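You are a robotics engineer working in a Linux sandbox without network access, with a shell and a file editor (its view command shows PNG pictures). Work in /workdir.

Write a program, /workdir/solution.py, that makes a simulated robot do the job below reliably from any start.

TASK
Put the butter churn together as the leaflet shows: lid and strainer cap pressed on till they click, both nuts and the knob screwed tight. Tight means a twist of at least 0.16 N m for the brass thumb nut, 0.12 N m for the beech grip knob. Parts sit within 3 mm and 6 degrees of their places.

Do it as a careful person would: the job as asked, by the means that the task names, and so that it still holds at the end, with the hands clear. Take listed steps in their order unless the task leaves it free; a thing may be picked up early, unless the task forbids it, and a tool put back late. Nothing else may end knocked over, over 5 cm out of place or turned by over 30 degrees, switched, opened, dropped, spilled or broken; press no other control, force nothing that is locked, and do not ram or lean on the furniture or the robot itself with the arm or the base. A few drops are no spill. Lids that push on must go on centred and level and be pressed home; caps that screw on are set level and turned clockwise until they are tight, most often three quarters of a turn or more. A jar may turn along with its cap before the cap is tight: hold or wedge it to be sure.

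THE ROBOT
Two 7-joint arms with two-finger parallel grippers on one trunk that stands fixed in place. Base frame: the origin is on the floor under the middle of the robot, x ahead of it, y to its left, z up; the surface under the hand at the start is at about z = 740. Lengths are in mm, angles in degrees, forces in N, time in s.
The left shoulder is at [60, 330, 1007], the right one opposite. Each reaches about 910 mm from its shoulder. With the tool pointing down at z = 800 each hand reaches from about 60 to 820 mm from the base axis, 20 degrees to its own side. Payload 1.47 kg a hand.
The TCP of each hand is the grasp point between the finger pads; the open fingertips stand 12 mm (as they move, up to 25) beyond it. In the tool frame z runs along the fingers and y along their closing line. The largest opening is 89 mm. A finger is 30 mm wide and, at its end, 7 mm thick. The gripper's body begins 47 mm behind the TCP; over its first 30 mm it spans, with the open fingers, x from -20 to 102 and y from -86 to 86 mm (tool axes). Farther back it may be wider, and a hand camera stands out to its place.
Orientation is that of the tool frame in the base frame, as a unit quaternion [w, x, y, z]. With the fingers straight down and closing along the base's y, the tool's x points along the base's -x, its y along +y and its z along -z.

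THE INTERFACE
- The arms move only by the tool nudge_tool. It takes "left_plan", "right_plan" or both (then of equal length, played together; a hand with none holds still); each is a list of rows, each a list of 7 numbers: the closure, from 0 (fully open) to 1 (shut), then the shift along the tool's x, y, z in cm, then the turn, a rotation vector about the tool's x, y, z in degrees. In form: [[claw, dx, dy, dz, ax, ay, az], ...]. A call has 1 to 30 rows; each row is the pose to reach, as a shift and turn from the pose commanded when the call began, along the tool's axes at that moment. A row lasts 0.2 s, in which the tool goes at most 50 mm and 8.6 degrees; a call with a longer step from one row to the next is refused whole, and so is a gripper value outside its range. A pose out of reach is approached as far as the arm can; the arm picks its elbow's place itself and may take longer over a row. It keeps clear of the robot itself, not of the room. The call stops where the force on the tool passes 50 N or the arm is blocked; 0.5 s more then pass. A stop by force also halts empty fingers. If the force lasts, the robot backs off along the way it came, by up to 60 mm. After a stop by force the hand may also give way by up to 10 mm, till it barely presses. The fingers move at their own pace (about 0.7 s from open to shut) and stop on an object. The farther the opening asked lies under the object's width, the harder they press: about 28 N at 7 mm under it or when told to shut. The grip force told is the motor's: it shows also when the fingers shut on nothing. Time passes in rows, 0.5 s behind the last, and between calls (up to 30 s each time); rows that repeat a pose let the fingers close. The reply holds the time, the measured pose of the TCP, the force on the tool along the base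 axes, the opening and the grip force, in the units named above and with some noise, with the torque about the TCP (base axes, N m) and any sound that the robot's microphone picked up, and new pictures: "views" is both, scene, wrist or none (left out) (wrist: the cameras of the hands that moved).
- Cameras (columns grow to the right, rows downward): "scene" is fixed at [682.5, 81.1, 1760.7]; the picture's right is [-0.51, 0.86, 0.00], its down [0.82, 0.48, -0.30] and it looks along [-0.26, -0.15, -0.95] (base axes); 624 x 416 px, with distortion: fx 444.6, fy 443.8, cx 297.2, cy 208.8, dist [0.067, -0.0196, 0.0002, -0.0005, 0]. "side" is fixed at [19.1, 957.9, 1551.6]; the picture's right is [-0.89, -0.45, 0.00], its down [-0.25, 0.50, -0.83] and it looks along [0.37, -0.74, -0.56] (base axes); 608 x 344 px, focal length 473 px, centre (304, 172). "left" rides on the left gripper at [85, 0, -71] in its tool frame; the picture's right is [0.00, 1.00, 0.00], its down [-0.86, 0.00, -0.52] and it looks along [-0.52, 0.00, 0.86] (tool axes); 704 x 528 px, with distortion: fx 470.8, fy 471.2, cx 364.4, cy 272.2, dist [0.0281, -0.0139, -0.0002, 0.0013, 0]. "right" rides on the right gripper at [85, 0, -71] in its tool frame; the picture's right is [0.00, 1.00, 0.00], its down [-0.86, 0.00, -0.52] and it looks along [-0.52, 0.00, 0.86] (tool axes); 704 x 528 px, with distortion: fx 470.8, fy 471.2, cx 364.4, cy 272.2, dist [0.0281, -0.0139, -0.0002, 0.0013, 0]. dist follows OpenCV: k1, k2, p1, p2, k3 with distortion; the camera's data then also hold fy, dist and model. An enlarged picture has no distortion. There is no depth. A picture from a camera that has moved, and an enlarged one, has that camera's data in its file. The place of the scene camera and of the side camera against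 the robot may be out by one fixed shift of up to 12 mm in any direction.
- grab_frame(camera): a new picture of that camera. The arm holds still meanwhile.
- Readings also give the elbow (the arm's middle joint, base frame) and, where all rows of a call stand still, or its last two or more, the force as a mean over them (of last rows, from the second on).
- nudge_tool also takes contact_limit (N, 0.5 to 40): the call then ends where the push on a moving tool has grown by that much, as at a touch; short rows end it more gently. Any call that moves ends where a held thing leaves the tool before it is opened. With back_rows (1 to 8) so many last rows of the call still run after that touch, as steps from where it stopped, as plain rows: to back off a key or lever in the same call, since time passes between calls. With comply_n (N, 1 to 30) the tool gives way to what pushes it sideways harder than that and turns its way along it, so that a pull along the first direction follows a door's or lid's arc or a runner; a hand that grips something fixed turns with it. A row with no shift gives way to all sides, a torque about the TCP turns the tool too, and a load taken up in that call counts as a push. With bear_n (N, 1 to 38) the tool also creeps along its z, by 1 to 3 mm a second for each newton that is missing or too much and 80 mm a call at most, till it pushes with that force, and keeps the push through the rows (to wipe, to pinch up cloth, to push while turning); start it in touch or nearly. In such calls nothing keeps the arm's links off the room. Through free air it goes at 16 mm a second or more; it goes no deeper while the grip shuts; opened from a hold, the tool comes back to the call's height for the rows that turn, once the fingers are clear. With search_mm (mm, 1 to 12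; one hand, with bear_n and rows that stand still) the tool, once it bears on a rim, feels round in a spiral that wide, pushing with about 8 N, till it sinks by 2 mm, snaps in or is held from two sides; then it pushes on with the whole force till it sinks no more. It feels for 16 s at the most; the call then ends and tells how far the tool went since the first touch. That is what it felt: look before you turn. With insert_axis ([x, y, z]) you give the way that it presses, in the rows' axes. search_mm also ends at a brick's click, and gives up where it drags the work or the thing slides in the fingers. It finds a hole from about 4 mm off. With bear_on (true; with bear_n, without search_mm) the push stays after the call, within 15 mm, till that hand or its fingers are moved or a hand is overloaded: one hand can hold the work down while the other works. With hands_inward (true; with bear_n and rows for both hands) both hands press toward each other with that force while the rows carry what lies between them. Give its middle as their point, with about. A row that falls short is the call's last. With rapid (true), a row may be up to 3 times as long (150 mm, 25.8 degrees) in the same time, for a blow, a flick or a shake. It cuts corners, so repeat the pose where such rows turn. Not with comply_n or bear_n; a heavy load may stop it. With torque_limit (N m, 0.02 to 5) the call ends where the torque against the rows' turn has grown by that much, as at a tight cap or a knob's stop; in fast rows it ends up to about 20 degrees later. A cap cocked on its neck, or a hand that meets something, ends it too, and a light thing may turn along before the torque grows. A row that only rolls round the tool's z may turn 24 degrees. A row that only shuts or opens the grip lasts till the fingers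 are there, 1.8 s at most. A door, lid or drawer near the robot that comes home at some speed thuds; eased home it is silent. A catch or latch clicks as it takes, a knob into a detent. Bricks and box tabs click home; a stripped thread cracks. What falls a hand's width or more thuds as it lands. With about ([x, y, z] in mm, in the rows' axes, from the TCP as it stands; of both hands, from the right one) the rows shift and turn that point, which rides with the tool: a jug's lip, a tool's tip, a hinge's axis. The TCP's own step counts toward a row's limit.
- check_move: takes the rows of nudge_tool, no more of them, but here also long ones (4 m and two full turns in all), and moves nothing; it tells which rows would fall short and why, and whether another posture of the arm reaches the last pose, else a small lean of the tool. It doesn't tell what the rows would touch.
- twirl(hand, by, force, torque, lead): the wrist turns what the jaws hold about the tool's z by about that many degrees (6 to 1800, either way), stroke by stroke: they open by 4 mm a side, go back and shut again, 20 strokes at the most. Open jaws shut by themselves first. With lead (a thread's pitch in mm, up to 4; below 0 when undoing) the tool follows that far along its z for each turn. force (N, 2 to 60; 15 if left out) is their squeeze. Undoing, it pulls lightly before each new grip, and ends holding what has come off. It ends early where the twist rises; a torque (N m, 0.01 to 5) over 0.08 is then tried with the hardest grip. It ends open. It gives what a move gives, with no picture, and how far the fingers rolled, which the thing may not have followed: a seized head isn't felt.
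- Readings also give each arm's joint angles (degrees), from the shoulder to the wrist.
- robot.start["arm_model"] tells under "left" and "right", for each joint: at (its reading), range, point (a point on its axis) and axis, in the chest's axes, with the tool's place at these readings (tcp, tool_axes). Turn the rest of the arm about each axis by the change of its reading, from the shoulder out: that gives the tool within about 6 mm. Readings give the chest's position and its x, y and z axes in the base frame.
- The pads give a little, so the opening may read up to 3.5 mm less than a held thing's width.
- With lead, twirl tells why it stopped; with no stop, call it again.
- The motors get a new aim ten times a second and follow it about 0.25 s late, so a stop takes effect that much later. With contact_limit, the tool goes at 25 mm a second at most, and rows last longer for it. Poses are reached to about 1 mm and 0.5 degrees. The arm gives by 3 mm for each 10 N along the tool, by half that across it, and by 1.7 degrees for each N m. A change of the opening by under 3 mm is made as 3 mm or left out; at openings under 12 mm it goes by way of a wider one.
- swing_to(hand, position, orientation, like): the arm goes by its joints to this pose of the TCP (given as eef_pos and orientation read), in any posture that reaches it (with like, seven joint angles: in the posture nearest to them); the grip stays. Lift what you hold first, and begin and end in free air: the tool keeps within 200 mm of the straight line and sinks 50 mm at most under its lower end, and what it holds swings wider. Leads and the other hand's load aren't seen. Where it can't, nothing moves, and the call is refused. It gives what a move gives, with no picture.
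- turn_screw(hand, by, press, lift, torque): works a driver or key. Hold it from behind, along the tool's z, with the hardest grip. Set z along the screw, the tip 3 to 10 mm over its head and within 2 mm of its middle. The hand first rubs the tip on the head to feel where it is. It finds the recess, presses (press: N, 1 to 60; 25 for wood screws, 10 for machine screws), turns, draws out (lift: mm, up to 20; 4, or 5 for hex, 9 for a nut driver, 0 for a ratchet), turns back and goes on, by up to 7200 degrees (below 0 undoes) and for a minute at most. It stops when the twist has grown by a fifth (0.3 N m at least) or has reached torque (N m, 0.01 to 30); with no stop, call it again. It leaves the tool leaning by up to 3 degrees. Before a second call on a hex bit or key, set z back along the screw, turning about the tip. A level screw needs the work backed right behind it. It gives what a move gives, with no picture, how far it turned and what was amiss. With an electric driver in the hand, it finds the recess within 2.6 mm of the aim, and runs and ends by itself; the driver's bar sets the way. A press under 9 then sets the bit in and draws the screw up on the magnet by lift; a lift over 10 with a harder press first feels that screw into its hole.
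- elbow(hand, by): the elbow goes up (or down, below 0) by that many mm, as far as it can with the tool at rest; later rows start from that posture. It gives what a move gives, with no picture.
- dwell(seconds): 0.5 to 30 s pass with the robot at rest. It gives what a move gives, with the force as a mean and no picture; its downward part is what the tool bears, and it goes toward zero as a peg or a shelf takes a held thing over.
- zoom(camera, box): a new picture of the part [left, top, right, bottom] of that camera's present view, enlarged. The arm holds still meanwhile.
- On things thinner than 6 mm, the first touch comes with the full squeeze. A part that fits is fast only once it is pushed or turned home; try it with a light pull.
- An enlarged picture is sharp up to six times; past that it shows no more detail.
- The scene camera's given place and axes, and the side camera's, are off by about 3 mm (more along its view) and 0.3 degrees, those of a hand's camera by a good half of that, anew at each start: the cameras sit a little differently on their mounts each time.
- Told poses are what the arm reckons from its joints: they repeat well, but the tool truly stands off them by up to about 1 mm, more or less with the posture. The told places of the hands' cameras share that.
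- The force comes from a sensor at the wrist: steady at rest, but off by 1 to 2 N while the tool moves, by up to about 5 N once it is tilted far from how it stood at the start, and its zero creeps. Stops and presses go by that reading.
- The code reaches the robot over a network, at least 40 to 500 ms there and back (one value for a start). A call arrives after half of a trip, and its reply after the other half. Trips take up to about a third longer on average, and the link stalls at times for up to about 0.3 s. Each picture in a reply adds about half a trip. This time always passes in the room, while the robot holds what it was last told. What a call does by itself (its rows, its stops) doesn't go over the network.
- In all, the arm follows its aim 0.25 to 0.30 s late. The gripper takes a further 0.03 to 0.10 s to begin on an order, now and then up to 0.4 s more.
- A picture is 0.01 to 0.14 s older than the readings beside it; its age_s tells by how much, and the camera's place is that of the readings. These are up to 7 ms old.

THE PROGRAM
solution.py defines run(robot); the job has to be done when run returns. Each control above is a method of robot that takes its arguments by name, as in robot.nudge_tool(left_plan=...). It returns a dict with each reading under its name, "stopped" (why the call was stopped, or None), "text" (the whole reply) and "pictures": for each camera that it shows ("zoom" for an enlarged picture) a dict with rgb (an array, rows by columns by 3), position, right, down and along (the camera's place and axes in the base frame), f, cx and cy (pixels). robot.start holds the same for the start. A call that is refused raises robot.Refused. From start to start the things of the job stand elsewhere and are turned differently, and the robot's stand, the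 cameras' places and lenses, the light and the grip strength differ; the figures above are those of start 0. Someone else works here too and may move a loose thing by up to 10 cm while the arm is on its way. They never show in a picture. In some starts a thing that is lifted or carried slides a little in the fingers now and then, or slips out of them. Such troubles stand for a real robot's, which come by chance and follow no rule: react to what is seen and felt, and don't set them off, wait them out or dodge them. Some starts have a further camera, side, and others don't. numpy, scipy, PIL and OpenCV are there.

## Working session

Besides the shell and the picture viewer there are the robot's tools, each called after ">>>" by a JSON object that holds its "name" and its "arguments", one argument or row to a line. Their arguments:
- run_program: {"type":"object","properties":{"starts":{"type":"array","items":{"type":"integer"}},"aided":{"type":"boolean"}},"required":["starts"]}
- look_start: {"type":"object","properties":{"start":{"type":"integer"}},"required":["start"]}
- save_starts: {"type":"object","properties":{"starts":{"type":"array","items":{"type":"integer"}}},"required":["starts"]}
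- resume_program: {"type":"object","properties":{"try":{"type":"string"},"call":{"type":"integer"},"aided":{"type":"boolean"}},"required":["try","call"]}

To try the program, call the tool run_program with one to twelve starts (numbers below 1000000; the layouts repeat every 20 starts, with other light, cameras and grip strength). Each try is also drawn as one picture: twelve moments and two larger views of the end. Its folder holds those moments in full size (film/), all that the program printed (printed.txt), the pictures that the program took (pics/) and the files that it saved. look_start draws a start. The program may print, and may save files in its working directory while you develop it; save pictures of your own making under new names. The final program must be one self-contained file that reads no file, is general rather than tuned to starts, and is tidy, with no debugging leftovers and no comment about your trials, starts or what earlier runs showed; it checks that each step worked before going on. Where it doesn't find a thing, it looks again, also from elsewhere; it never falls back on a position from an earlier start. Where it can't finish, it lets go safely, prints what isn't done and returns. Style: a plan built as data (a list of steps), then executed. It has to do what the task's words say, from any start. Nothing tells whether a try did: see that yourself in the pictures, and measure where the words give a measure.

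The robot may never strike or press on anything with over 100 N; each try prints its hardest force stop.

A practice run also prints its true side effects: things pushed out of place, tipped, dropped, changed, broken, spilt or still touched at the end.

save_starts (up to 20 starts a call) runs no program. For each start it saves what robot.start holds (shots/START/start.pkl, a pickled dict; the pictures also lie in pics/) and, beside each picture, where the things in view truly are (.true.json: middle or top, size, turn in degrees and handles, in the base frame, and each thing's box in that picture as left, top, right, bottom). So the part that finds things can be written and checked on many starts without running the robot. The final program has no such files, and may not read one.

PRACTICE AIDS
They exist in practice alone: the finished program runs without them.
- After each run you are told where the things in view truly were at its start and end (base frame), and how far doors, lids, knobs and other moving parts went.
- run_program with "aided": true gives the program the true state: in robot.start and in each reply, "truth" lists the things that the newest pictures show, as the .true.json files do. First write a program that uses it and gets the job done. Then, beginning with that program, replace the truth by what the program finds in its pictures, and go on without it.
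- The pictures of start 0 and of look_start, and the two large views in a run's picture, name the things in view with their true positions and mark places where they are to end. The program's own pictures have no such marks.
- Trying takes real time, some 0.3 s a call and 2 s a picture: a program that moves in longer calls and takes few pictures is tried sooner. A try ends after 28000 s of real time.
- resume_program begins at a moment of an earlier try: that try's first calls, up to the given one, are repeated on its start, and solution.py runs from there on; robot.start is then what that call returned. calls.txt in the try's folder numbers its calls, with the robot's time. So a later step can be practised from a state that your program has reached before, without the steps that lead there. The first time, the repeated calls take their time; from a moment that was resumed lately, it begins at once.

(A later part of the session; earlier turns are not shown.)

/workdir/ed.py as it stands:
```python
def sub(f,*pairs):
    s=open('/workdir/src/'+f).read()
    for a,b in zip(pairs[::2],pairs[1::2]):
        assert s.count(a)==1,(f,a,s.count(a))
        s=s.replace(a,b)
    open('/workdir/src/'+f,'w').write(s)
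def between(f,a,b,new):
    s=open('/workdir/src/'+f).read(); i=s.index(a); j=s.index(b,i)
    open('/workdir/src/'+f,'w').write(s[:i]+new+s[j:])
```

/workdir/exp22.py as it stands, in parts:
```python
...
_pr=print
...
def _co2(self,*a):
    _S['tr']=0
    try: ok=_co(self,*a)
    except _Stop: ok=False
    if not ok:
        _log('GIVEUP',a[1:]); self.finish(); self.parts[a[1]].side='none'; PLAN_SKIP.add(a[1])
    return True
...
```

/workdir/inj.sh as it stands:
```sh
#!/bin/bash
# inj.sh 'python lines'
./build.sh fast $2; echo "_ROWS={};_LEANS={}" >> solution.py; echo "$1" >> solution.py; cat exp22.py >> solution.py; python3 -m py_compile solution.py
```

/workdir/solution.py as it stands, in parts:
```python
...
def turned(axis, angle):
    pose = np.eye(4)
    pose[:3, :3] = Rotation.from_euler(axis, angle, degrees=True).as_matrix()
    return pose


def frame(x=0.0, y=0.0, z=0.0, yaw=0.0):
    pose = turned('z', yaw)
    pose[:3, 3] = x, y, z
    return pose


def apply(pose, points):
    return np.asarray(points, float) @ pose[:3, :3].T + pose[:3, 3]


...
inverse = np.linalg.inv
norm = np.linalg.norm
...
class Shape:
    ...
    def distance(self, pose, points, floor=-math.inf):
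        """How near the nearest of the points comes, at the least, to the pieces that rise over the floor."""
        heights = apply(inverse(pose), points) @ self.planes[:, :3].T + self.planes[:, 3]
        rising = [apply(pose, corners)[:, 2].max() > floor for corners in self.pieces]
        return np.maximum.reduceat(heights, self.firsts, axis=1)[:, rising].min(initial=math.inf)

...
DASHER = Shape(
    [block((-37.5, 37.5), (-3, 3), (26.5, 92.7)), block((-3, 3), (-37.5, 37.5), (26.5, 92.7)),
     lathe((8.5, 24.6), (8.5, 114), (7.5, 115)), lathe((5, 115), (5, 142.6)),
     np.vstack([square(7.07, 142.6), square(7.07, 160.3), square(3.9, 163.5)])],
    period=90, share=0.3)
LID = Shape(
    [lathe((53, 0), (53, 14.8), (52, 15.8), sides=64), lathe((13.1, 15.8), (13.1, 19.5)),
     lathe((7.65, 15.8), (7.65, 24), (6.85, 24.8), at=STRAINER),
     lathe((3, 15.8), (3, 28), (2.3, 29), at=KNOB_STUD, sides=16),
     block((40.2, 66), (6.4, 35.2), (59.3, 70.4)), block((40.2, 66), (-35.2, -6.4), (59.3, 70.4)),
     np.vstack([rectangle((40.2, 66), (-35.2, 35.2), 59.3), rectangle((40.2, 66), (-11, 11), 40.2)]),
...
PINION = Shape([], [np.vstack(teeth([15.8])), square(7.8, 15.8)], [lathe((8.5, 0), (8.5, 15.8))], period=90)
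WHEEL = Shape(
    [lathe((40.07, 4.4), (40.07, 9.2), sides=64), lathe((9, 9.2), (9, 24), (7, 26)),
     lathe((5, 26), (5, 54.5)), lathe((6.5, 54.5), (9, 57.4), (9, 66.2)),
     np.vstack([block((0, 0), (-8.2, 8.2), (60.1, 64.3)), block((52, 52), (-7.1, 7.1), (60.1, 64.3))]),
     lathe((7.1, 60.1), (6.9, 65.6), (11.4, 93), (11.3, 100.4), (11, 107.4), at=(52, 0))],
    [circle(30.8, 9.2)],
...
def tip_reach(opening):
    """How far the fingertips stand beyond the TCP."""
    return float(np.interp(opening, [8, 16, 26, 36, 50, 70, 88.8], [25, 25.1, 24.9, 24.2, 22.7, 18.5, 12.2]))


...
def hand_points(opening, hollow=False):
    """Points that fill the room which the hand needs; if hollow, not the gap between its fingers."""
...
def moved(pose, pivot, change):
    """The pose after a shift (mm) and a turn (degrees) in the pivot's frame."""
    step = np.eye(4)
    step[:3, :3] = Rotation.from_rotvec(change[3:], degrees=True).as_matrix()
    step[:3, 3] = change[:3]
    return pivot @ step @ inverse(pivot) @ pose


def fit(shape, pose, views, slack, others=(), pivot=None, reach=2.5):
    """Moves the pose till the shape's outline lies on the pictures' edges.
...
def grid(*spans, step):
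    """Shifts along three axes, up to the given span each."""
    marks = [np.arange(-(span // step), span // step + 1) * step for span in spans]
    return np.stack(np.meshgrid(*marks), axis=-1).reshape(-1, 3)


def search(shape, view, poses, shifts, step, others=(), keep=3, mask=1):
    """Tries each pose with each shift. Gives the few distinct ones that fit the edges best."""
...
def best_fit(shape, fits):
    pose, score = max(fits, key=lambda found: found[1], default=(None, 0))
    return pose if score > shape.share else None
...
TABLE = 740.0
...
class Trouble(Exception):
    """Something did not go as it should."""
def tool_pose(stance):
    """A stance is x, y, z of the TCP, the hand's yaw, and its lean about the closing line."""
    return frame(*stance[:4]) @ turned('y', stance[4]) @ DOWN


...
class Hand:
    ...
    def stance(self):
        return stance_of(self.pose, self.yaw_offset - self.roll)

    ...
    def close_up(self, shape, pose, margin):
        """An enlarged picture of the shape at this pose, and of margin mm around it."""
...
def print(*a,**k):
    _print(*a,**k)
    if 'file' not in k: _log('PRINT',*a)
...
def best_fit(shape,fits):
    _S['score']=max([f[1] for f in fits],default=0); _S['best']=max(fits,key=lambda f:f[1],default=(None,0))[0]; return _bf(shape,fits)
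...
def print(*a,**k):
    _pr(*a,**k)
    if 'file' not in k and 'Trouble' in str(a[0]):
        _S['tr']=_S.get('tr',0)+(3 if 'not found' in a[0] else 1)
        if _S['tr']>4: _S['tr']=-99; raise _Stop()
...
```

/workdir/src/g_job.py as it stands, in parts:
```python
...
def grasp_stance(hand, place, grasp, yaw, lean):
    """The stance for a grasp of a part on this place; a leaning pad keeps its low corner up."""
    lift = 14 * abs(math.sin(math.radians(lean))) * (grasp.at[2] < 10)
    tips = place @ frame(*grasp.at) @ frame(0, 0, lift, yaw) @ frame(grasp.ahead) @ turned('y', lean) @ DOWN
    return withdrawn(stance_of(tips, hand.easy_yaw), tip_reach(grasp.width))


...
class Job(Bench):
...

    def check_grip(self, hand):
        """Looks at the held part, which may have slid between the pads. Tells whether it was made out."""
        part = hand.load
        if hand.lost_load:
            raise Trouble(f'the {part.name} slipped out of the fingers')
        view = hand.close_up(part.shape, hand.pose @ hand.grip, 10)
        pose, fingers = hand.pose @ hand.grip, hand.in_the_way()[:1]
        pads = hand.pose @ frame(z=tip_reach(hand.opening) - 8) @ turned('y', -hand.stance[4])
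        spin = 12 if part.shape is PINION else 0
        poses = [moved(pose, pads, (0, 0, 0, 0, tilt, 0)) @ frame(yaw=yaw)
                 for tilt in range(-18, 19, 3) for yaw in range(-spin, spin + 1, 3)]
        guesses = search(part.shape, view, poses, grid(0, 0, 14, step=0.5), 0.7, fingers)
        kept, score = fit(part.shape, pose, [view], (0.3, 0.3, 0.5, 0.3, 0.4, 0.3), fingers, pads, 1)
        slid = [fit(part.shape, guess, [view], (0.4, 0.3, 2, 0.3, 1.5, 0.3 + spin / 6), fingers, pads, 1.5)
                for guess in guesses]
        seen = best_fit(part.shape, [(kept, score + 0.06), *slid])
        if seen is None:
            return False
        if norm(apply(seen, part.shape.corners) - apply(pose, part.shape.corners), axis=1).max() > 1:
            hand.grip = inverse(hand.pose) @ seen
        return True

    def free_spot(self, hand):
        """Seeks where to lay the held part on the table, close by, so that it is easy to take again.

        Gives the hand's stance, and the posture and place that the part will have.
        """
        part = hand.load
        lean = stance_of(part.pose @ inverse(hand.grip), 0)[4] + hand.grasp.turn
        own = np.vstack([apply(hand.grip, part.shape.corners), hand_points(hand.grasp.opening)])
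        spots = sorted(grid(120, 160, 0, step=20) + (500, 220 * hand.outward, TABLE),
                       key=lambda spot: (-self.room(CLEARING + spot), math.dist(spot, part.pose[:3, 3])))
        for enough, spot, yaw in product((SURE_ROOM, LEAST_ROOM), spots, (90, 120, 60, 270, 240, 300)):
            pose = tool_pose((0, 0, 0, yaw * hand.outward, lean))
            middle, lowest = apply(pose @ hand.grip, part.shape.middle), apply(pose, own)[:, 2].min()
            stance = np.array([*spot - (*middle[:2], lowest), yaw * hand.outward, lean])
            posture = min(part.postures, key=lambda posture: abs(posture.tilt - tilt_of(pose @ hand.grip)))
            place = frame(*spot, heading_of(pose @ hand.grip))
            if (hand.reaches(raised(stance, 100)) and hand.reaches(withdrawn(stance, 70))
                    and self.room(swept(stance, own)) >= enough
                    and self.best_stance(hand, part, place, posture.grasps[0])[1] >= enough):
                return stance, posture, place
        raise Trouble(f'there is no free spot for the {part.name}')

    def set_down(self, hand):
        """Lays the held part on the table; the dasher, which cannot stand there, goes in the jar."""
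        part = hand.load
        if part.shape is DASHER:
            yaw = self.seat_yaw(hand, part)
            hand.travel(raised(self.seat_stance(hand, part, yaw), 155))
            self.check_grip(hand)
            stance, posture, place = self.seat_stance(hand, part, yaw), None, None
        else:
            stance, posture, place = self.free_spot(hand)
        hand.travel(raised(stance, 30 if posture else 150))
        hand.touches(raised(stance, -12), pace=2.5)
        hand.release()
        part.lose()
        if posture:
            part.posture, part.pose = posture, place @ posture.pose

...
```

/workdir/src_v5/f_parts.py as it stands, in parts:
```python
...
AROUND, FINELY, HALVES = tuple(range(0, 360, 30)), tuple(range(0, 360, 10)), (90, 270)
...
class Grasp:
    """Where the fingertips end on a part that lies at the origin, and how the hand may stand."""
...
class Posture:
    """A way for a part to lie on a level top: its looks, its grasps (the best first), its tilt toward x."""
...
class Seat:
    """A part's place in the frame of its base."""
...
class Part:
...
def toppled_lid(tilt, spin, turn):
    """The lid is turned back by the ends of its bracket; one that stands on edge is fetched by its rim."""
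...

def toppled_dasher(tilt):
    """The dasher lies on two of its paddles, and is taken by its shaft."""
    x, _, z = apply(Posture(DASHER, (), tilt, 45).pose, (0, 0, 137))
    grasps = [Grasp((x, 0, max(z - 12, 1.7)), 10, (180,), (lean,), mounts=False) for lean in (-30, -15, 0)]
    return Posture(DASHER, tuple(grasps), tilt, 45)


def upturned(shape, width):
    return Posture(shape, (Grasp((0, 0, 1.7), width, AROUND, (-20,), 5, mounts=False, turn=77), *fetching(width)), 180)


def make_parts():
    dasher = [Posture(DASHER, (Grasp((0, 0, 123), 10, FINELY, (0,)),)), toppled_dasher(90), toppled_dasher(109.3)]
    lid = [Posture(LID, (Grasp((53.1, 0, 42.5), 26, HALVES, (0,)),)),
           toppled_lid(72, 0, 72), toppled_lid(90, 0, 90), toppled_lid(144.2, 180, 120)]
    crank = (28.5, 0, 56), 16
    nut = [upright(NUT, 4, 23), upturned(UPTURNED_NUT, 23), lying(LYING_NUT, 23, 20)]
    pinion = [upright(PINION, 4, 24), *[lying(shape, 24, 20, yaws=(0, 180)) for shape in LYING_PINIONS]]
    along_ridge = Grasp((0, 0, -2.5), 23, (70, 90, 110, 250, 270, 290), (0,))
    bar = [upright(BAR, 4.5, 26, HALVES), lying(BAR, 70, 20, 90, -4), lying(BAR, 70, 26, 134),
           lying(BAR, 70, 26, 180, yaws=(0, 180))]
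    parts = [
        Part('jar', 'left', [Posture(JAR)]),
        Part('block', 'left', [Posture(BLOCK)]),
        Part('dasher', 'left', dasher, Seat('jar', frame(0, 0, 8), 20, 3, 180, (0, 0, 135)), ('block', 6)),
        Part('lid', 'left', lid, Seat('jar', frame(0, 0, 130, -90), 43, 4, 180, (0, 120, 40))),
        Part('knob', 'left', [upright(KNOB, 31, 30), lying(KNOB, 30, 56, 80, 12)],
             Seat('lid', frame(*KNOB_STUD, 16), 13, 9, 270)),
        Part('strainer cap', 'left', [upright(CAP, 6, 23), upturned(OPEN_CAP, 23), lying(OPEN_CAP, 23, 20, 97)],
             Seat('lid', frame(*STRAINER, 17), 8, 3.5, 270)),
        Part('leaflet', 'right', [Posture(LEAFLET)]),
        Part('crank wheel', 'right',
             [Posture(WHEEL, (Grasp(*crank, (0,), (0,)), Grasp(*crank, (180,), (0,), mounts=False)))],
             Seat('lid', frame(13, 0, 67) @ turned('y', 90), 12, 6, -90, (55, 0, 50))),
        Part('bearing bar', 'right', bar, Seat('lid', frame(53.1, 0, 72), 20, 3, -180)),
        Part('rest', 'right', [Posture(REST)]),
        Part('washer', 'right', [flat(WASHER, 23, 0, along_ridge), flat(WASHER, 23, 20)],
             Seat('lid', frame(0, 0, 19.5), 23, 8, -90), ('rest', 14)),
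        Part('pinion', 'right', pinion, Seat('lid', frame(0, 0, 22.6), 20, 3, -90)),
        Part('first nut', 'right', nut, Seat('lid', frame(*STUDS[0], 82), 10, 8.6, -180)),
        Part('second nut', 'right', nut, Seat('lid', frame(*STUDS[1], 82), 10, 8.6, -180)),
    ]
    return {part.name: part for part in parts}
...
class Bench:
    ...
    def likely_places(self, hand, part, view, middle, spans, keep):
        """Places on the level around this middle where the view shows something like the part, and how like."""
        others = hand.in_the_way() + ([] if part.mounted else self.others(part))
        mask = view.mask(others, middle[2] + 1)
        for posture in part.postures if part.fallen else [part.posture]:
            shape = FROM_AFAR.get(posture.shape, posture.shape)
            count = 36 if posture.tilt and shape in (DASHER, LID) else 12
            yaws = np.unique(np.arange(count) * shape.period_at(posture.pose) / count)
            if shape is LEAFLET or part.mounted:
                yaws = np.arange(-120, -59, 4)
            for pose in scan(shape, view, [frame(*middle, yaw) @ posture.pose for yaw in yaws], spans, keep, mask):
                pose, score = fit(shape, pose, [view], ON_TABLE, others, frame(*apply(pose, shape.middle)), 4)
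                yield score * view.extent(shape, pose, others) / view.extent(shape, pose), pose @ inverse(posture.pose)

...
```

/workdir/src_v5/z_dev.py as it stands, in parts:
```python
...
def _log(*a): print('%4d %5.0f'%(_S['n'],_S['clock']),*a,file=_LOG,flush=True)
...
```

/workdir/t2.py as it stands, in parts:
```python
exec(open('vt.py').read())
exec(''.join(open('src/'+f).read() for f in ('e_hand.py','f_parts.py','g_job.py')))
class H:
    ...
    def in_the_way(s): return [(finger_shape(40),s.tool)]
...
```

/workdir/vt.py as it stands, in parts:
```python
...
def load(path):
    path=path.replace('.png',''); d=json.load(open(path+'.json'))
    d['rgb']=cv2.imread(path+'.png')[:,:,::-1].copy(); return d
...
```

```bash
cd /workdir; cat > /tmp/e4.py <<'EOF'
from ed import *
between('f_parts.py','def toppled_dasher','def upturned','''def toppled_dasher(tilt):
    """The dasher lies on two of its paddles. It is stood up by its shaft, or else fetched by the other two."""
    shaft, paddles = apply(Posture(DASHER, (), tilt, 45).pose, [(0, 0, 137), (0, 0, 60)]) + [(0, 0, -12), (0, 0, 10)]
    grasps = [Grasp((shaft[0], 0, max(shaft[2], 1.7)), 10, (180,), (lean,), mounts=False, turn=tilt)
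              for lean in (-30, -15, 0)]
    grasps += [Grasp(tuple(paddles), width, yaws, (0, 25, -25, 45), ahead, mounts=False)
               for ahead in (0, 18, -18) for width, yaws in ((57, (0, 180)), (66, HALVES))]
    return Posture(DASHER, tuple(grasps), tilt, 45)


def toppled_wheel(spin):
    """The wheel lies on its rim and its crank, and is taken by its axle."""
    x, _, z = apply(Posture(WHEEL, (), 118.6, spin).pose, (0, 0, 39))
    axle = (x, 0, z - 11), 18
    grasps = Grasp(*axle, (180,), (-30,), mounts=False, turn=105), Grasp(*axle, (180,), (-15, -45), mounts=False)
    return Posture(WHEEL, (*grasps, Grasp(*axle, (0,), (30, 15, 45), mounts=False)), 118.6, spin)


''')
sub('f_parts.py','''    dasher = [Posture(DASHER, (Grasp((0, 0, 123), 10, FINELY, (0,)),)), toppled_dasher(90), toppled_dasher(109.3)]
    lid = [Posture(LID, (Grasp((53.1, 0, 42.5), 26, HALVES, (0,)),)),
           toppled_lid(72, 0, 72), toppled_lid(90, 0, 90), toppled_lid(144.2, 180, 120)]
    crank = (28.5, 0, 56), 16
''','''    bracket, crank = ((53.1, 0, 42.5), 26, HALVES), ((28.5, 0, 56), 16)
    dasher = [Posture(DASHER, (Grasp((0, 0, 123), 10, FINELY, (0,)), Grasp((0, 0, 146), 8.5, FINELY, (0,)))),
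              toppled_dasher(90), toppled_dasher(109.3)]
    lid = [Posture(LID, (Grasp(*bracket, (0,)), Grasp(*bracket, (20, -20, 40), mounts=False))),
           toppled_lid(72, 0, 72), toppled_lid(90, 0, 90), toppled_lid(144.2, 180, 120)]
    wheel = [Posture(WHEEL, (Grasp(*crank, (0,), (0,)), Grasp(*crank, (0, 180), (0, 20, -20), mounts=False))),
             toppled_wheel(118), toppled_wheel(-118)]
''','''        Part('crank wheel', 'right',
             [Posture(WHEEL, (Grasp(*crank, (0,), (0,)), Grasp(*crank, (180,), (0,), mounts=False)))],
             Seat('lid', frame(13, 0, 67) @ turned('y', 90), 12, 6, -90, (55, 0, 50))),
''','''        Part('crank wheel', 'right', wheel, Seat('lid', frame(13, 0, 67) @ turned('y', 90), 12, 6, -90, (55, 0, 50))),
''',"shape in (DASHER, LID) else 12","shape in (DASHER, LID, WHEEL) else 12")
between('g_job.py','    def check_grip','    def free_spot','''    def sight_held(self, hand, slide, spin):
        """Looks for the held part, which may have slid (mm) and spun this far. Gives its pose, or None."""
        shape, pose, fingers = hand.load.shape, hand.pose @ hand.grip, hand.in_the_way()[:1]
        view = hand.close_up(shape, pose, slide - 4)
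        pose, fingers = hand.pose @ hand.grip, hand.in_the_way()[:1]
        pads = hand.pose @ frame(z=tip_reach(hand.opening) - 8) @ turned('y', -hand.stance[4])
        poses = [moved(pose, pads, (0, 0, 0, 0, tilt, 0)) @ frame(yaw=yaw)
                 for tilt in range(-18, 19, 3) for yaw in range(-spin, spin + 1, 3)]
        guesses = search(shape, view, poses, grid(0, 0, slide, step=0.5), 0.7, fingers)
        kept, score = fit(shape, pose, [view], (0.3, 0.3, 0.5, 0.3, 0.4, 0.3), fingers, pads, 1)
        slid = [fit(shape, guess, [view], (0.4, 0.3, 2, 0.3, 1.5, 2.3 if spin else 0.3), fingers, pads, 1.5)
                for guess in guesses]
        return best_fit(shape, [(kept, score + 0.06), *slid])

    def check_grip(self, hand):
        """Sees how the part now sits between the pads. Tells whether it was made out."""
        shape = hand.load.shape
        if hand.lost_load:
            raise Trouble(f'the {hand.load.name} slipped out of the fingers')
        seen = self.sight_held(hand, 14, 12 if shape is PINION else 0)
        if seen is None:
            seen = self.sight_held(hand, 36, 45 if shape in (PINION, DASHER) else 0)
        if seen is not None and norm(apply(seen - hand.pose @ hand.grip, shape.corners), axis=1).max() > 1:
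            hand.grip = inverse(hand.pose) @ seen
        return seen is not None

''')
sub('g_job.py','''        shape, pose, fingers = hand.load.shape, hand.pose @ hand.grip, hand.in_the_way()[:1]
        view = hand.close_up(shape, pose, slide - 4)
''','''        shape = hand.load.shape
        view = hand.close_up(shape, hand.pose @ hand.grip, slide - 4)
''','''the dasher, which cannot stand there, goes in the jar."""
        part = hand.load
        if part.shape is DASHER:''','''an upright dasher, which cannot stand there, goes in the jar."""
        part = hand.load
        if part.shape is DASHER and (hand.grasp.mounts or hand.grasp.turn):''',
"grid(120, 160, 0, step=20) + (500, 220 * hand.outward, TABLE)","grid(120, 200, 0, step=20) + (500, 240 * hand.outward, TABLE)")
EOF
python3 /tmp/e4.py && ./build.sh && cat t2.py && python3 - <<'EOF'
exec(open('/workdir/solution.py').read())
np.set_printoptions(precision=1,suppress=True)
P=make_parts()
class H: easy_yaw=-160
# self collision of the hand with the part for each grasp of the big parts
for name in ('dasher','lid','crank wheel'):
    for po in P[name].postures:
        out=[]
        for g in po.grasps:
            for lean in g.leans:
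                st=grasp_stance(H,frame(),g,g.yaws[0],lean)
                pts=apply(tool_pose(st),hand_points(g.opening,hollow=True))
                out.append('%d/%d:%.0f,z%.0f'%(g.width,lean,po.shape.distance(po.pose,pts),pts[:,2].min()))
        print(name,po.tilt,' '.join(out))
EOF
```

```text
exec(open('vt.py').read())
exec(''.join(open('src/'+f).read() for f in ('e_hand.py','f_parts.py','g_job.py')))
class H:
    load=None
    def __init__(s,tool,side): s.tool,s.side=tool,side; s.outward=1 if side=='left' else -1; s.easy_yaw=160.*s.outward
    def in_the_way(s): return [(finger_shape(40),s.tool)]
    reaches=Hand.reaches
def bench(run,n):
    b=Job.__new__(Job); b.parts=make_parts(); b.hands={}
    fs=[f for f in sorted(glob.glob(f'runs/{run}/state_*.pkl')) if int(f[-8:-4])<=n]
    st=pickle.load(open(fs[-1],'rb'))
    for k,(pose,m,c,*x) in st['parts'].items(): b.parts[k].pose,b.parts[k].mounted=pose,m
    return b
def overviews(run,n,side,k=3):
    return [int(l.split()[0]) for l in open(f'runs/{run}/calls.txt') if l.split()[0].isdigit() and int(l.split()[0])>n+1 and 'grab_frame' in l][:k]
if __name__=='__main__':
  for run,n,name,xy in [('041_start1',119,'washer',(537,-300)),('041_start6',123,'washer',(731,-263)),('041_start4',123,'washer',(586,-174)),('041_start5',119,'washer',(505,-71)),('041_start0',616,'pinion',(356,-202)),
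     ('041_start0',890,'first nut',(562,-67)),('041_start2',1319,'second nut',(570,-300)),('041_start4',347,'first nut',(340,-27)),('041_start6',1098,'first nut',(394,-172)),('041_start6',1740,'strainer cap',(511,485)),('041_start6',2163,'knob',(578,196))]:
    b=bench(run,n); part=b.parts[name]; part.lose(); out=[]
    for c in overviews(run,n,part.side):
        v,tool=cview(run,c,part.side); h=H(tool,part.side); t=time.time()
        pl=list(b.places(h,part,v)); d=[round(math.dist(p[:2,3],xy)) for p in pl]
        out.append((c,bool(v.shows(v.project(np.array([*xy,745.])),10)),next((i for i,x in enumerate(d) if x<12),None),round(time.time()-t,1)))
    print(run,name,out)
dasher 0 10/0:2,z123 8/0:6,z146
dasher 90 10/-30:5,z10 10/-15:5,z13 10/0:5,z17 57/0:5,z41 57/25:4,z35 57/-25:4,z35 57/45:5,z30 66/0:5,z42 66/25:4,z36 66/-25:4,z36 66/45:2,z31 57/0:5,z41 57/25:4,z35 57/-25:4,z35 57/45:5,z30 66/0:5,z42 66/25:5,z36 66/-25:-0,z36 66/45:5,z31 57/0:5,z41 57/25:4,z35 57/-25:4,z35 57/45:1,z30 66/0:5,z42 66/25:-0,z36 66/-25:5,z36 66/45:-2,z31
dasher 109.3 10/-30:5,z2 10/-15:4,z2 10/0:4,z2 57/0:5,z50 57/25:4,z44 57/-25:5,z44 57/45:5,z40 66/0:5,z51 66/25:1,z45 66/-25:1,z45 66/45:-1,z40 57/0:5,z50 57/25:4,z44 57/-25:5,z44 57/45:4,z40 66/0:-1,z51 66/25:-0,z45 66/-25:-0,z45 66/45:-0,z40 57/0:4,z50 57/25:4,z44 57/-25:5,z44 57/45:4,z40 66/0:-1,z51 66/25:-0,z45 66/-25:-0,z45 66/45:-1,z40
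lid 0 26/0:3,z43 26/20:2,z38 26/-20:2,z38 26/40:-1,z34
lid 72 70/-30:3,z10 70/0:3,z10 70/-15:2,z10 70/45:3,z9 16/0:-1,z91
lid 90 70/-30:2,z5 70/0:0,z5 70/-15:2,z5 70/45:2,z4 16/0:4,z106
lid 144.2 70/-30:2,z7 70/0:1,z15 70/-15:2,z11 70/45:3,z4
crank wheel 0 16/0:-8,z56 16/0:-8,z56 16/20:-11,z51 16/-20:6,z51
crank wheel 118.6 18/-30:4,z10 18/-15:1,z10 18/-45:0,z-1 18/30:4,z10 18/15:1,z10 18/45:0,z10
crank wheel 118.6 18/-30:4,z10 18/-15:1,z10 18/-45:0,z-1 18/30:4,z10 18/15:1,z10 18/45:0,z10
```

```bash
cd /workdir; python3 - <<'EOF'
from ed import *
sub('f_parts.py',"Grasp(*axle, (180,), (-15, -45), mounts=False)","Grasp(*axle, (180,), (-15, 0), mounts=False)",
"Grasp(*crank, (0, 180), (0, 20, -20), mounts=False))),\n","Grasp(*crank, (180,), (0,), mounts=False),\n                             Grasp(*crank, (0,), (-20,), mounts=False))),\n",
"width, yaws, (0, 25, -25, 45), ahead, mounts=False)\n               for ahead in (0, 18, -18)","width, yaws, (0, 25, -25), ahead, mounts=False)\n               for ahead in (0, 18, -18)")
s=open('exp22.py').read()
s=s.replace("_log('GIVEUP',a[1:]);","_log('GIVEUP',a[1:]); _pr('GIVEUP',a[1]);")
open('exp22.py','w').write(s)
EOF
./inj.sh "_DROPS=('dasher','crank wheel'); _ROWS={'dasher':(11,14),'crank wheel':(10,13)}; _LEANS={'dasher':[12,-12,20],'crank wheel':[30,45,-30,-45]}; del PLAN[8:]; del PLAN[5:7]"
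```

```text
(no output)
```

>>> {"name": "run_program", "arguments": {
  "starts": [0,2,5,7,8,9],
  "aided": true
}}

```text
start 0: the program ran to its end; ended at 547 s after 309 calls; force stops 0; side effects: none; picture: runs/052_start0/film.png
truly, at the start (base frame, mm): glass churn jar middle [532.0, 14.0, 811.0], turned -103.0 degrees; beech dasher middle [439.0, 204.0, 828.0], turned -76.0 degrees; brass washer middle [582.0, -298.0, 755.0], turned -59.0 degrees; brass pinion middle [453.0, -189.0, 748.0], turned -87.0 degrees; crank wheel middle [615.0, -184.0, 795.0], turned -106.0 degrees; red bearing bar middle [382.0, -248.0, 749.0], turned 28.0 degrees; red churn lid middle [594.0, 211.0, 786.0], turned -90.0 degrees; brass thumb nut middle [522.0, -236.0, 748.0], turned -106.0 degrees; brass thumb nut middle [462.0, -284.0, 748.0], turned -97.0 degrees; white strainer cap middle [469.0, 339.0, 748.0], turned -98.0 degrees; beech grip knob middle [574.0, 337.0, 768.0], turned -126.0 degrees; washer rest middle [582.0, -298.0, 747.0], turned -59.0 degrees; dasher block middle [439.0, 204.0, 753.0], turned -96.0 degrees
truly, at the end (base frame, mm): glass churn jar middle [532.0, 14.0, 811.0], turned -103.0 degrees; beech dasher middle [532.0, 14.0, 830.0], turned -177.0 degrees; brass washer middle [632.0, -329.0, 741.0], turned 111.0 degrees; brass pinion middle [453.0, -189.0, 748.0], turned -87.0 degrees; crank wheel middle [592.0, -371.0, 758.0], turned -125.0 degrees; red bearing bar middle [382.0, -248.0, 749.0], turned 28.0 degrees; red churn lid middle [533.0, 9.0, 917.0], turned -87.0 degrees; brass thumb nut middle [522.0, -236.0, 748.0], turned -106.0 degrees; brass thumb nut middle [462.0, -284.0, 748.0], turned -97.0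 degrees; white strainer cap middle [469.0, 339.0, 748.0], turned -98.0 degrees; beech grip knob middle [574.0, 337.0, 768.0], turned -126.0 degrees; dasher block middle [435.0, 209.0, 753.0], turned -94.0 degrees; washer rest middle [612.0, -388.0, 747.0], turned 6.0 degrees
Trouble: the dasher slipped out of the fingers.
Trouble: the crank wheel is not between the fingers.
Trouble: the crank wheel slipped out of the fingers.
Trouble: something is in the way of the right hand.
Trouble: the right hand was stopped: the pose is out of reach.
Trouble: something is in the way of the right hand.
GIVEUP crank wheel
The churn is put together.

start 2: the program ran to its end; ended at 432 s after 237 calls; force stops 0; side effects: none; picture: runs/052_start2/film.png
truly, at the start (base frame, mm): glass churn jar middle [510.0, 39.0, 811.0], turned -95.0 degrees; beech dasher middle [493.0, 227.0, 828.0], turned -95.0 degrees; brass washer middle [694.0, -306.0, 755.0], turned -67.0 degrees; brass pinion middle [479.0, -148.0, 748.0], turned -83.0 degrees; crank wheel middle [610.0, -161.0, 795.0], turned -94.0 degrees; red bearing bar middle [382.0, -207.0, 749.0], turned 14.0 degrees; red churn lid middle [628.0, 244.0, 786.0], turned -91.0 degrees; brass thumb nut middle [450.0, -292.0, 748.0], turned -107.0 degrees; brass thumb nut middle [475.0, -341.0, 748.0], turned -61.0 degrees; white strainer cap middle [558.0, 362.0, 748.0], turned -72.0 degrees; beech grip knob middle [387.0, 365.0, 768.0], turned -94.0 degrees; dasher block middle [493.0, 227.0, 753.0], turned -115.0 degrees
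truly, at the end (base frame, mm): glass churn jar middle [510.0, 39.0, 811.0], turned -95.0 degrees; beech dasher middle [510.0, 39.0, 830.0], turned 3.0 degrees; brass washer middle [694.0, -306.0, 755.0], turned -67.0 degrees; brass pinion middle [479.0, -148.0, 748.0], turned -83.0 degrees; crank wheel middle [513.0, -29.0, 925.0], turned 3.0 degrees; red bearing bar middle [382.0, -207.0, 749.0], turned 14.0 degrees; red churn lid middle [510.0, 34.0, 917.0], turned -87.0 degrees; brass thumb nut middle [450.0, -292.0, 748.0], turned -107.0 degrees; brass thumb nut middle [475.0, -341.0, 748.0], turned -61.0 degrees; white strainer cap middle [558.0, 362.0, 748.0], turned -72.0 degrees; beech grip knob middle [387.0, 365.0, 768.0], turned -94.0 degrees; dasher block middle [493.0, 228.0, 753.0], turned -115.0 degrees
Trouble: the dasher slipped out of the fingers.
Trouble: the crank wheel slipped out of the fingers.
The churn is put together.

start 5: the program ran to its end; ended at 409 s after 214 calls; force stops 0; side effects: none; picture: runs/052_start5/film.png
truly, at the start (base frame, mm): glass churn jar middle [462.0, 33.0, 811.0], turned -92.0 degrees; beech dasher middle [443.0, 157.0, 828.0], turned -76.0 degrees; brass washer middle [616.0, -301.0, 755.0], turned -98.0 degrees; brass pinion middle [393.0, -83.0, 748.0], turned -101.0 degrees; crank wheel middle [628.0, -144.0, 795.0], turned -68.0 degrees; red bearing bar middle [533.0, -142.0, 749.0], turned 15.0 degrees; red churn lid middle [596.0, 242.0, 786.0], turned -98.0 degrees; brass thumb nut middle [449.0, -193.0, 748.0], turned -96.0 degrees; brass thumb nut middle [528.0, -256.0, 748.0], turned -117.0 degrees; white strainer cap middle [429.0, 301.0, 748.0], turned -107.0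 degrees; beech grip knob middle [603.0, 363.0, 768.0], turned -81.0 degrees; dasher block middle [443.0, 157.0, 753.0], turned -96.0 degrees
truly, at the end (base frame, mm): glass churn jar middle [462.0, 33.0, 811.0], turned -92.0 degrees; beech dasher middle [462.0, 33.0, 830.0], turned -3.0 degrees; brass washer middle [616.0, -301.0, 755.0], turned -98.0 degrees; brass pinion middle [393.0, -83.0, 748.0], turned -101.0 degrees; crank wheel middle [460.0, -35.0, 925.0], turned -177.0 degrees; red bearing bar middle [533.0, -142.0, 749.0], turned 15.0 degrees; red churn lid middle [462.0, 28.0, 917.0], turned -92.0 degrees; brass thumb nut middle [449.0, -193.0, 748.0], turned -96.0 degrees; brass thumb nut middle [528.0, -256.0, 748.0], turned -117.0 degrees; white strainer cap middle [429.0, 301.0, 748.0], turned -107.0 degrees; beech grip knob middle [603.0, 363.0, 768.0], turned -81.0 degrees; dasher block middle [443.0, 157.0, 753.0], turned -96.0 degrees; washer rest middle [616.0, -301.0, 747.0], turned -98.0 degrees
Trouble: the dasher slipped out of the fingers.
Trouble: the crank wheel slipped out of the fingers.
The churn is put together.

start 7: the program ran to its end; ended at 629 s after 345 calls; force stops 0; side effects: none; picture: runs/052_start7/film.png
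truly, at the start (base frame, mm): glass churn jar middle [512.0, 25.0, 811.0], turned -62.0 degrees; beech dasher middle [427.0, 218.0, 828.0], turned -54.0 degrees; brass washer middle [614.0, -311.0, 755.0], turned -110.0 degrees; brass pinion middle [416.0, -173.0, 748.0], turned -51.0 degrees; crank wheel middle [603.0, -167.0, 795.0], turned -74.0 degrees; red bearing bar middle [440.0, -288.0, 749.0], turned 33.0 degrees; red churn lid middle [614.0, 217.0, 786.0], turned -82.0 degrees; brass thumb nut middle [483.0, -202.0, 748.0], turned -114.0 degrees; brass thumb nut middle [553.0, -308.0, 748.0], turned -104.0 degrees; white strainer cap middle [422.0, 350.0, 748.0], turned -108.0 degrees; beech grip knob middle [588.0, 382.0, 768.0], turned -116.0 degrees; dasher block middle [427.0, 218.0, 753.0], turned -74.0 degrees; washer rest middle [614.0, -311.0, 747.0], turned -110.0 degrees
truly, at the end (base frame, mm): glass churn jar middle [513.0, 24.0, 811.0], turned -62.0 degrees; beech dasher middle [513.0, 24.0, 830.0], turned -179.0 degrees; brass washer middle [614.0, -311.0, 755.0], turned -110.0 degrees; brass pinion middle [416.0, -173.0, 748.0], turned -51.0 degrees; crank wheel middle [606.0, 24.0, 758.0], turned 38.0 degrees; red bearing bar middle [440.0, -288.0, 749.0], turned 33.0 degrees; red churn lid middle [513.0, 19.0, 917.0], turned -90.0 degrees; brass thumb nut middle [483.0, -202.0, 748.0], turned -114.0 degrees; brass thumb nut middle [553.0, -308.0, 748.0], turned -104.0 degrees; white strainer cap middle [422.0, 350.0, 748.0], turned -108.0 degrees; beech grip knob middle [588.0, 382.0, 768.0], turned -116.0 degrees; dasher block middle [426.0, 218.0, 753.0], turned -74.0 degrees; washer rest middle [614.0, -311.0, 747.0], turned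 -110.0 degrees
Trouble: the dasher slipped out of the fingers.
Trouble: the crank wheel slipped out of the fingers.
Trouble: there is no room to take the crank wheel.
Trouble: there is no room to take the crank wheel.
Trouble: there is no room to take the crank wheel.
Trouble: there is no room to take the crank wheel.
GIVEUP crank wheel
The churn is put together.

start 8: the program ran to its end; ended at 404 s after 210 calls; force stops 0; side effects: none; picture: runs/052_start8/film.png
truly, at the start (base frame, mm): glass churn jar middle [477.0, 34.0, 811.0], turned -81.0 degrees; beech dasher middle [430.0, 229.0, 828.0], turned -98.0 degrees; brass washer middle [639.0, -344.0, 755.0], turned -65.0 degrees; brass pinion middle [435.0, -122.0, 748.0], turned -71.0 degrees; crank wheel middle [610.0, -169.0, 795.0], turned -59.0 degrees; red bearing bar middle [514.0, -129.0, 749.0], turned -10.0 degrees; red churn lid middle [596.0, 190.0, 786.0], turned -80.0 degrees; brass thumb nut middle [508.0, -265.0, 748.0], turned -73.0 degrees; brass thumb nut middle [483.0, -354.0, 748.0], turned -121.0 degrees; white strainer cap middle [534.0, 296.0, 748.0], turned -78.0 degrees; beech grip knob middle [585.0, 322.0, 768.0], turned -99.0 degrees; dasher block middle [430.0, 229.0, 753.0], turned -118.0 degrees; washer rest middle [639.0, -344.0, 747.0], turned -65.0 degrees
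truly, at the end (base frame, mm): glass churn jar middle [477.0, 32.0, 811.0], turned -81.0 degrees; beech dasher middle [477.0, 32.0, 830.0], turned -86.0 degrees; brass washer middle [639.0, -344.0, 755.0], turned -65.0 degrees; brass pinion middle [435.0, -122.0, 748.0], turned -71.0 degrees; crank wheel middle [482.0, -36.0, 925.0], turned 171.0 degrees; red bearing bar middle [503.0, -127.0, 749.0], turned 11.0 degrees; red churn lid middle [477.0, 27.0, 917.0], turned -86.0 degrees; brass thumb nut middle [508.0, -265.0, 748.0], turned -73.0 degrees; brass thumb nut middle [483.0, -354.0, 748.0], turned -121.0 degrees; white strainer cap middle [536.0, 315.0, 748.0], turned -83.0 degrees; beech grip knob middle [585.0, 322.0, 768.0], turned -99.0 degrees; dasher block middle [424.0, 233.0, 753.0], turned -123.0 degrees; washer rest middle [639.0, -344.0, 747.0], turned -65.0 degrees
Trouble: the dasher slipped out of the fingers.
Trouble: the crank wheel slipped out of the fingers.
The churn is put together.

start 9: the program ran to its end; ended at 1538 s after 770 calls; force stops 0; side effects: ch dasher on the floor; picture: runs/052_start9/film.png
truly, at the start (base frame, mm): glass churn jar middle [478.0, 3.0, 811.0], turned -90.0 degrees; beech dasher middle [388.0, 175.0, 828.0], turned -88.0 degrees; brass washer middle [647.0, -302.0, 755.0], turned -82.0 degrees; brass pinion middle [344.0, -104.0, 748.0], turned -108.0 degrees; crank wheel middle [621.0, -122.0, 795.0], turned -80.0 degrees; red bearing bar middle [507.0, -143.0, 749.0], turned 17.0 degrees; red churn lid middle [609.0, 221.0, 786.0], turned -91.0 degrees; brass thumb nut middle [406.0, -190.0, 748.0], turned -108.0 degrees; brass thumb nut middle [536.0, -264.0, 748.0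], turned -71.0 degrees; white strainer cap middle [507.0, 246.0, 748.0], turned -96.0 degrees; beech grip knob middle [586.0, 319.0, 768.0], turned -103.0 degrees; dasher block middle [388.0, 175.0, 753.0], turned -108.0 degrees; washer rest middle [647.0, -302.0, 747.0], turned -82.0 degrees; leaflet middle [826.0, 97.0, 873.0], turned -78.0 degrees
truly, at the end (base frame, mm): glass churn jar middle [478.0, 3.0, 811.0], turned -90.0 degrees; beech dasher middle [450.0, 28.0, 28.0], turned -179.0 degrees; brass washer middle [641.0, -311.0, 752.0], turned -87.0 degrees; brass pinion middle [344.0, -104.0, 748.0], turned -108.0 degrees; crank wheel middle [750.0, -232.0, 758.0], turned -18.0 degrees; red bearing bar middle [507.0, -143.0, 749.0], turned 17.0 degrees; red churn lid middle [478.0, -2.0, 917.0], turned -88.0 degrees; brass thumb nut middle [406.0, -190.0, 748.0], turned -108.0 degrees; brass thumb nut middle [536.0, -264.0, 748.0], turned -71.0 degrees; white strainer cap middle [507.0, 246.0, 748.0], turned -96.0 degrees; beech grip knob middle [586.0, 319.0, 768.0], turned -103.0 degrees; dasher block middle [388.0, 175.0, 753.0], turned -108.0 degrees; washer rest middle [637.0, -325.0, 747.0], turned -100.0 degrees
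Trouble: the dasher slipped out of the fingers.
Trouble: the dasher cannot be made out from above.
Trouble: there is no room to take the dasher.
Trouble: the dasher cannot be made out from above.
Trouble: the dasher cannot be made out from above.
GIVEUP dasher
Trouble: the crank wheel slipped out of the fingers.
Trouble: something is in the way of the right hand.
Trouble: something is in the way of the right hand.
Trouble: something is in the way of the right hand.
Trouble: something is in the way of the right hand.
GIVEUP crank wheel
The churn is put together.
```

```bash
cd /workdir; for s in 0 7 9 2 5 8; do echo == $s; ./lg 052_start$s 300 | grep -E "INJECT crank|choose (crank)|PRINT Tr|found (crank)|free_spot|SLIP|GIVEUP|took crank|SHORT" | awk '/INJECT crank/{p=1} p' | sed 's/ 0\. \]/]/g; s/ 0\.\]/]/g; s/\(found [a-z]* wheel\) [0-9. ]*/\1 /; s/PRINT Trouble: //; s/crank wheel/W/; s/lean \([-0-9]*\)\.[0-9]*/lean \1/' | cut -c1-140 | head -$([ $s = 0 -o $s = 9 ] && echo 13 || echo 5); done; ./lg 052_start0 200 | grep -B8 "not between" | cut -c1-170
```

```text
== 0
 212 387 INJECT W lean 45 low 1009 [599.3 -145. 1085.6 -108.2 0.2] TRUE [597.6 -361.6 679. -125. 119. ]
 212 387 the W slipped out of the fingers.
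 242 397 found W [643.2 -379.3 779.6 -124.6 118.6] TRUE [597.6 -361.6 679. -125. 119. ]
 259 443 choose W tilt 118.6 [2.0, -0.3, 2.0] [599.3 -363.1 778.7 -20.3 -30. ]
 262 450 found W [642.5 -378.1 779.7 -124.8 118.6] TRUE [597.6 -361.6 679. -125. 119. ]
 262 450 choose W tilt 118.6 [2.1, 0.8, 2.9] [593.8 -360. 777.6 -200.5 45. ]
 268 469 something is in the way of the right hand.
 273 478 the right hand was stopped: the pose is out of reach.
 275 482 SHORT right goal [390. -340. 1085. -160.] at [523.5 -348.1 1083.4 84.4 34.3] J [32. 43. -46. 52. 175. -95. -90.] clock: 482.1 | lef
 283 496 found W [643.5 -378. 779.7 -124.8 118.6] TRUE [597.6 -361.6 679. -125. 119. ]
 289 496 choose W tilt 118.6 [1.9, -0.6, 1.9] [599.7 -361.6 778.8 -20.5 -30. ]
 292 509 found W [642.8 -378. 779.5 -124.8 118.6] TRUE [597.6 -361.6 679. -125. 119. ]
 292 509 choose W tilt 118.6 [1.7, -0.5, 2.4] [594.1 -359.8 777.4 -200.5 45. ]
== 7
 186 356 INJECT W lean -45 low 1008 [609.2 -182.8 1085.6 -74.2 -0.1] TRUE [596.9 16.9 679. 38. 119. ]
 186 356 the W slipped out of the fingers.
 199 363 found W [618.5 -28.9 779.6 37.7 118.6] TRUE [596.9 16.9 679. 38. 119. ]
 201 381 choose W tilt 118.6 [-46.7, -24.1, -38.0] None
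 201 381 there is no room to take the W.
== 9
 488 1052 INJECT W lean 30 low 1009 [623.7 -139.4 1085.2 -80.1 0.1] TRUE [739.1 -229.4 679. -18. 119. ]
 488 1052 the W slipped out of the fingers.
 522 1113 found W [743. -181.9 779.5 -18.4 118.6] TRUE [739.1 -229.4 679. -18. 119. ]
 522 1113 choose W tilt 118.6 [18.0] [739.6 -228.6 778.6 -274.1 -30. ]
 524 1130 SHORT right goal [739.6 -228.6 1025. -274.1 -30. ] at [623.9 -261.1 1054.1 -205.4 -21.5] J [7. 54. -27. 21. 33. 126. 28.] clock: 1
 525 1131 SHORT right goal [739.6 -228.6 1025. -274.1 -30. ] at [627.7 -260. 1051.9 -209.1 -21.9] J [7. 54. -26. 22. 34. 125. 31.] clock: 11
 526 1132 SHORT right goal [739.6 -228.6 1025. -274.1 -30. ] at [631.6 -259.4 1049. -212.9 -22.5] J [6. 54. -25. 22. 34. 124. 35.] clock: 11
 527 1133 SHORT right goal [739.6 -228.6 1025. -274.1 -30. ] at [636.2 -258.9 1046.8 -216.7 -23.1] J [6. 54. -25. 24. 36. 123. 38.] clock: 1
 528 1135 SHORT right goal [739.6 -228.6 1025. -274.1 -30. ] at [641.3 -258.2 1044. -220.6 -23.8] J [5. 54. -24. 23. 37. 122. 42.] clock: 11
 529 1136 SHORT right goal [739.6 -228.6 1025. -274.1 -30. ] at [647.2 -256.5 1041.7 -225.1 -24.4] J [3. 56. -23. 20. 38. 122. 48.] clock: 1
 532 1141 found W [742.2 -181.1 779.3 -18.1 118.6] TRUE [739.1 -229.4 679. -18. 119. ]
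 532 1141 choose W tilt 118.6 [18.0] [739.1 -227.7 778.3 -273.8 -30. ]
 534 1148 something is in the way of the right hand.
== 2
 176 339 INJECT W lean -30 low 1006 [608.1 -175.3 1083.7 -94.2 -0. ] TRUE [612.4 -62.6 740. -97.]
 176 339 the W slipped out of the fingers.
 202 345 found W [612.9 -61.6 740. -97.4] TRUE [612.4 -62.6 740. -97.]
 207 374 choose W tilt 0 [13.4] [609.2 -89.8 821.1 -97.4]
 210 380 found W [612.5 -61.3 740. -97.4] TRUE [612.4 -62.6 740. -97.]
== 5
 171 326 INJECT W lean -44 low 1007 [634.4 -159.6 1084.4 -68.6 0.4] TRUE [595.5 -57.4 740. -67.]
 171 326 the W slipped out of the fingers.
 184 334 found W [596.8 -57.2 739.9 -67.6] TRUE [595.5 -57.4 740. -67.]
 184 334 choose W tilt 0 [18.0] [607.7 -83.5 821. -67.6]
 187 356 found W [595.1 -56.2 740.1 -67.7] TRUE [595.5 -57.4 740. -67.]
== 8
 165 318 INJECT W lean -29 low 1007 [618.6 -184.8 1084.4 -59.3 0.1] TRUE [558.1 -101.6 740. -65.]
 165 318 the W slipped out of the fingers.
 178 325 found W [559.2 -102.5 740.1 -65.4] TRUE [558.1 -101.6 740. -65.]
 180 346 choose W tilt 0 [7.9] [571. -128.4 821.2 -65.4]
 183 352 found W [558. -101. 740.1 -65.3] TRUE [558.1 -101.6 740. -65.]
 155 301 left ['contact_limit'] touch[] [532.1 14.2 916.6 272.4 0.3] F [-0.2 0. 0.3] w 16.1 J [18. 22. 19. 98. -8. 61. 132.]
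 166 313 left [] ['heard: snap'] [532.8 14.2 915.1 272.4 0.1] F [-6.8 6.3 24.5] w 16.8 J [18. 22. 18. 98. -8. 61. 132.]
 169 317 sight lid 0.85 [531.5 15. 870.5 -87.2 0.1] TRUE [532.7 14.5 870. -87. 0. ]
 173 326 STEP put_on ('crank wheel',)
 173 326 choose crank wheel tilt 0 [18.0] [609.7 -199.1 821.1 -106.3 0. ]
 176 331 sight crank wheel 0.84 [617.7 -172.8 740. -106.3 0. ] TRUE [618.2 -172.9 740. -106. 0. ]
 176 331 choose crank wheel tilt 0 [18.0] [609.7 -200.1 821.1 -106.3 0. ]
 179 337 MISS crank wheel 0.49 [617.7 -172.8 739.9 -106.3 0. ] TRUE [607.7 -117.1 740. -109. 0. ]
 179 337 PRINT Trouble: the crank wheel is not between the fingers.
```

```bash
cd /workdir; ./lg 052_start9 300 | grep -B1 "in the way" | grep -v PRINT | cut -c1-200; ./lg 052_start0 300 | grep -B1 "in the way" | grep -v PRINT | cut -c1-200; ./lg 052_start0 300 | awk '$1>=262 && $1<=276' | cut -c1-220; cat pk.py; ls runs/052_start9/film | head -20
```

```text
 534 1148 right ['contact_limit'] touch[] [739.4 -227.8 822.8 -273.8 -29.8] F [-0.9 -0.5 0.8] w 28.8 J [-16. 54. 26. 70. 11. 58. 87.]
--
 620 1278 right ['contact_limit'] touch[] [739.6 -227.9 822.9 -273.5 -29.8] F [-1.1 -0.5 0.8] w 28.8 J [13. 54. -22. 66. 52. 70. 70.]
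--
 702 1409 right ['contact_limit'] touch[] [739.3 -227.5 823. -273.5 -30.2] F [-0.8 -1.2 0.5] w 28.8 J [-16. 55. 27. 69. 10. 58. 87.]
--
 760 1518 right ['contact_limit'] touch[] [740. -227.5 823. -273.6 -30.3] F [-0.6 -1.1 0.7] w 28.8 J [-17. 55. 28. 69. 9. 58. 88.]
 268 469 right ['contact_limit'] touch[] [594.2 -359.4 815.7 -200.4 45.3] F [0.1 0.6 -0.1] w 28.8 J [26. 26. -17. 142. 32. -31. -1.]
--
 298 528 right ['contact_limit'] touch[] [594.4 -360.1 815.1 -200.5 44.9] F [-0.3 1. 0.5] w 28.8 J [77. 58. -69. 130. 126. 19. -65.]
 262 450 found crank wheel 0.13 0.71 0.53 0.53 0.53 0.53 0.57 0.38 0.38 0.38 0.38 [642.5 -378.1 779.7 -124.8 118.6] TRUE [597.6 -361.6 679. -125. 119. ]
 262 450 choose crank wheel tilt 118.6 [2.1, 0.8, 2.9] [593.8 -360. 777.6 -200.5 45. ]
 268 469 right ['contact_limit'] touch[] [594.2 -359.4 815.7 -200.4 45.3] F [0.1 0.6 -0.1] w 28.8 J [26. 26. -17. 142. 32. -31. -1.]
 268 469 PRINT Trouble: something is in the way of the right hand.
 273 478 PRINT Trouble: the right hand was stopped: the pose is out of reach.
 275 482 right [] ['right hand out of reach, approached as far as the arm can: row 11 (row 11: joint 5, 6 at its end (1 is at the shoulder); short by 3.0 mm and 9.0 degrees)'] [523.5 -348.1 1083.4 84.4 34.3] F [-0.1 0.8 
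 275 482 SHORT right goal [390. -340. 1085. -160. 0.] at [523.5 -348.1 1083.4 84.4 34.3] J [32. 43. -46. 52. 175. -95. -90.] clock: 482.1 | left_eef_pos: [390.7, 339.9, 1085.4] | left_orientation: [0.001, 0.985, -0.173, 
 276 483 right [] ['right hand out of reach, approached as far as the arm can: row 1 (row 1: joint 5, 6 at its end (1 is at the shoulder); short by 3.0 mm and 7.0 degrees)'] [522.3 -347.9 1082. 83.8 34.3] F [0.1 0.9 -0.3
import sys,glob,re
# pk.py RUN call call ... -> picture files of these calls
def pic(run,n):
    d=glob.glob('/workdir/runs/%s*'%run)[0]
    calls=[l.split() for l in open(d+'/calls.txt')]
    k=sum(1 for c in calls if c[0].isdigit() and int(c[0])<=n and c[3] in('zoom','grab_frame'))
    fs=[f for f in sorted(glob.glob(d+'/pics/*.png'),key=lambda f:int(f.split('/')[-1].split('_')[0])) if not f.split('/')[-1].startswith('000')]
    return fs[k-1]
if __name__=='__main__':
    a=sys.argv[1:]; run=None
    for x in a:
        if '_' in x: run=x
        else: print(pic(run,int(x)))
00_0s.png
01_50s.png
02_87s.png
03_145s.png
04_236s.png
05_382s.png
06_535s.png
07_741s.png
08_921s.png
09_1112s.png
10_1301s.png
11_1538s.png
```

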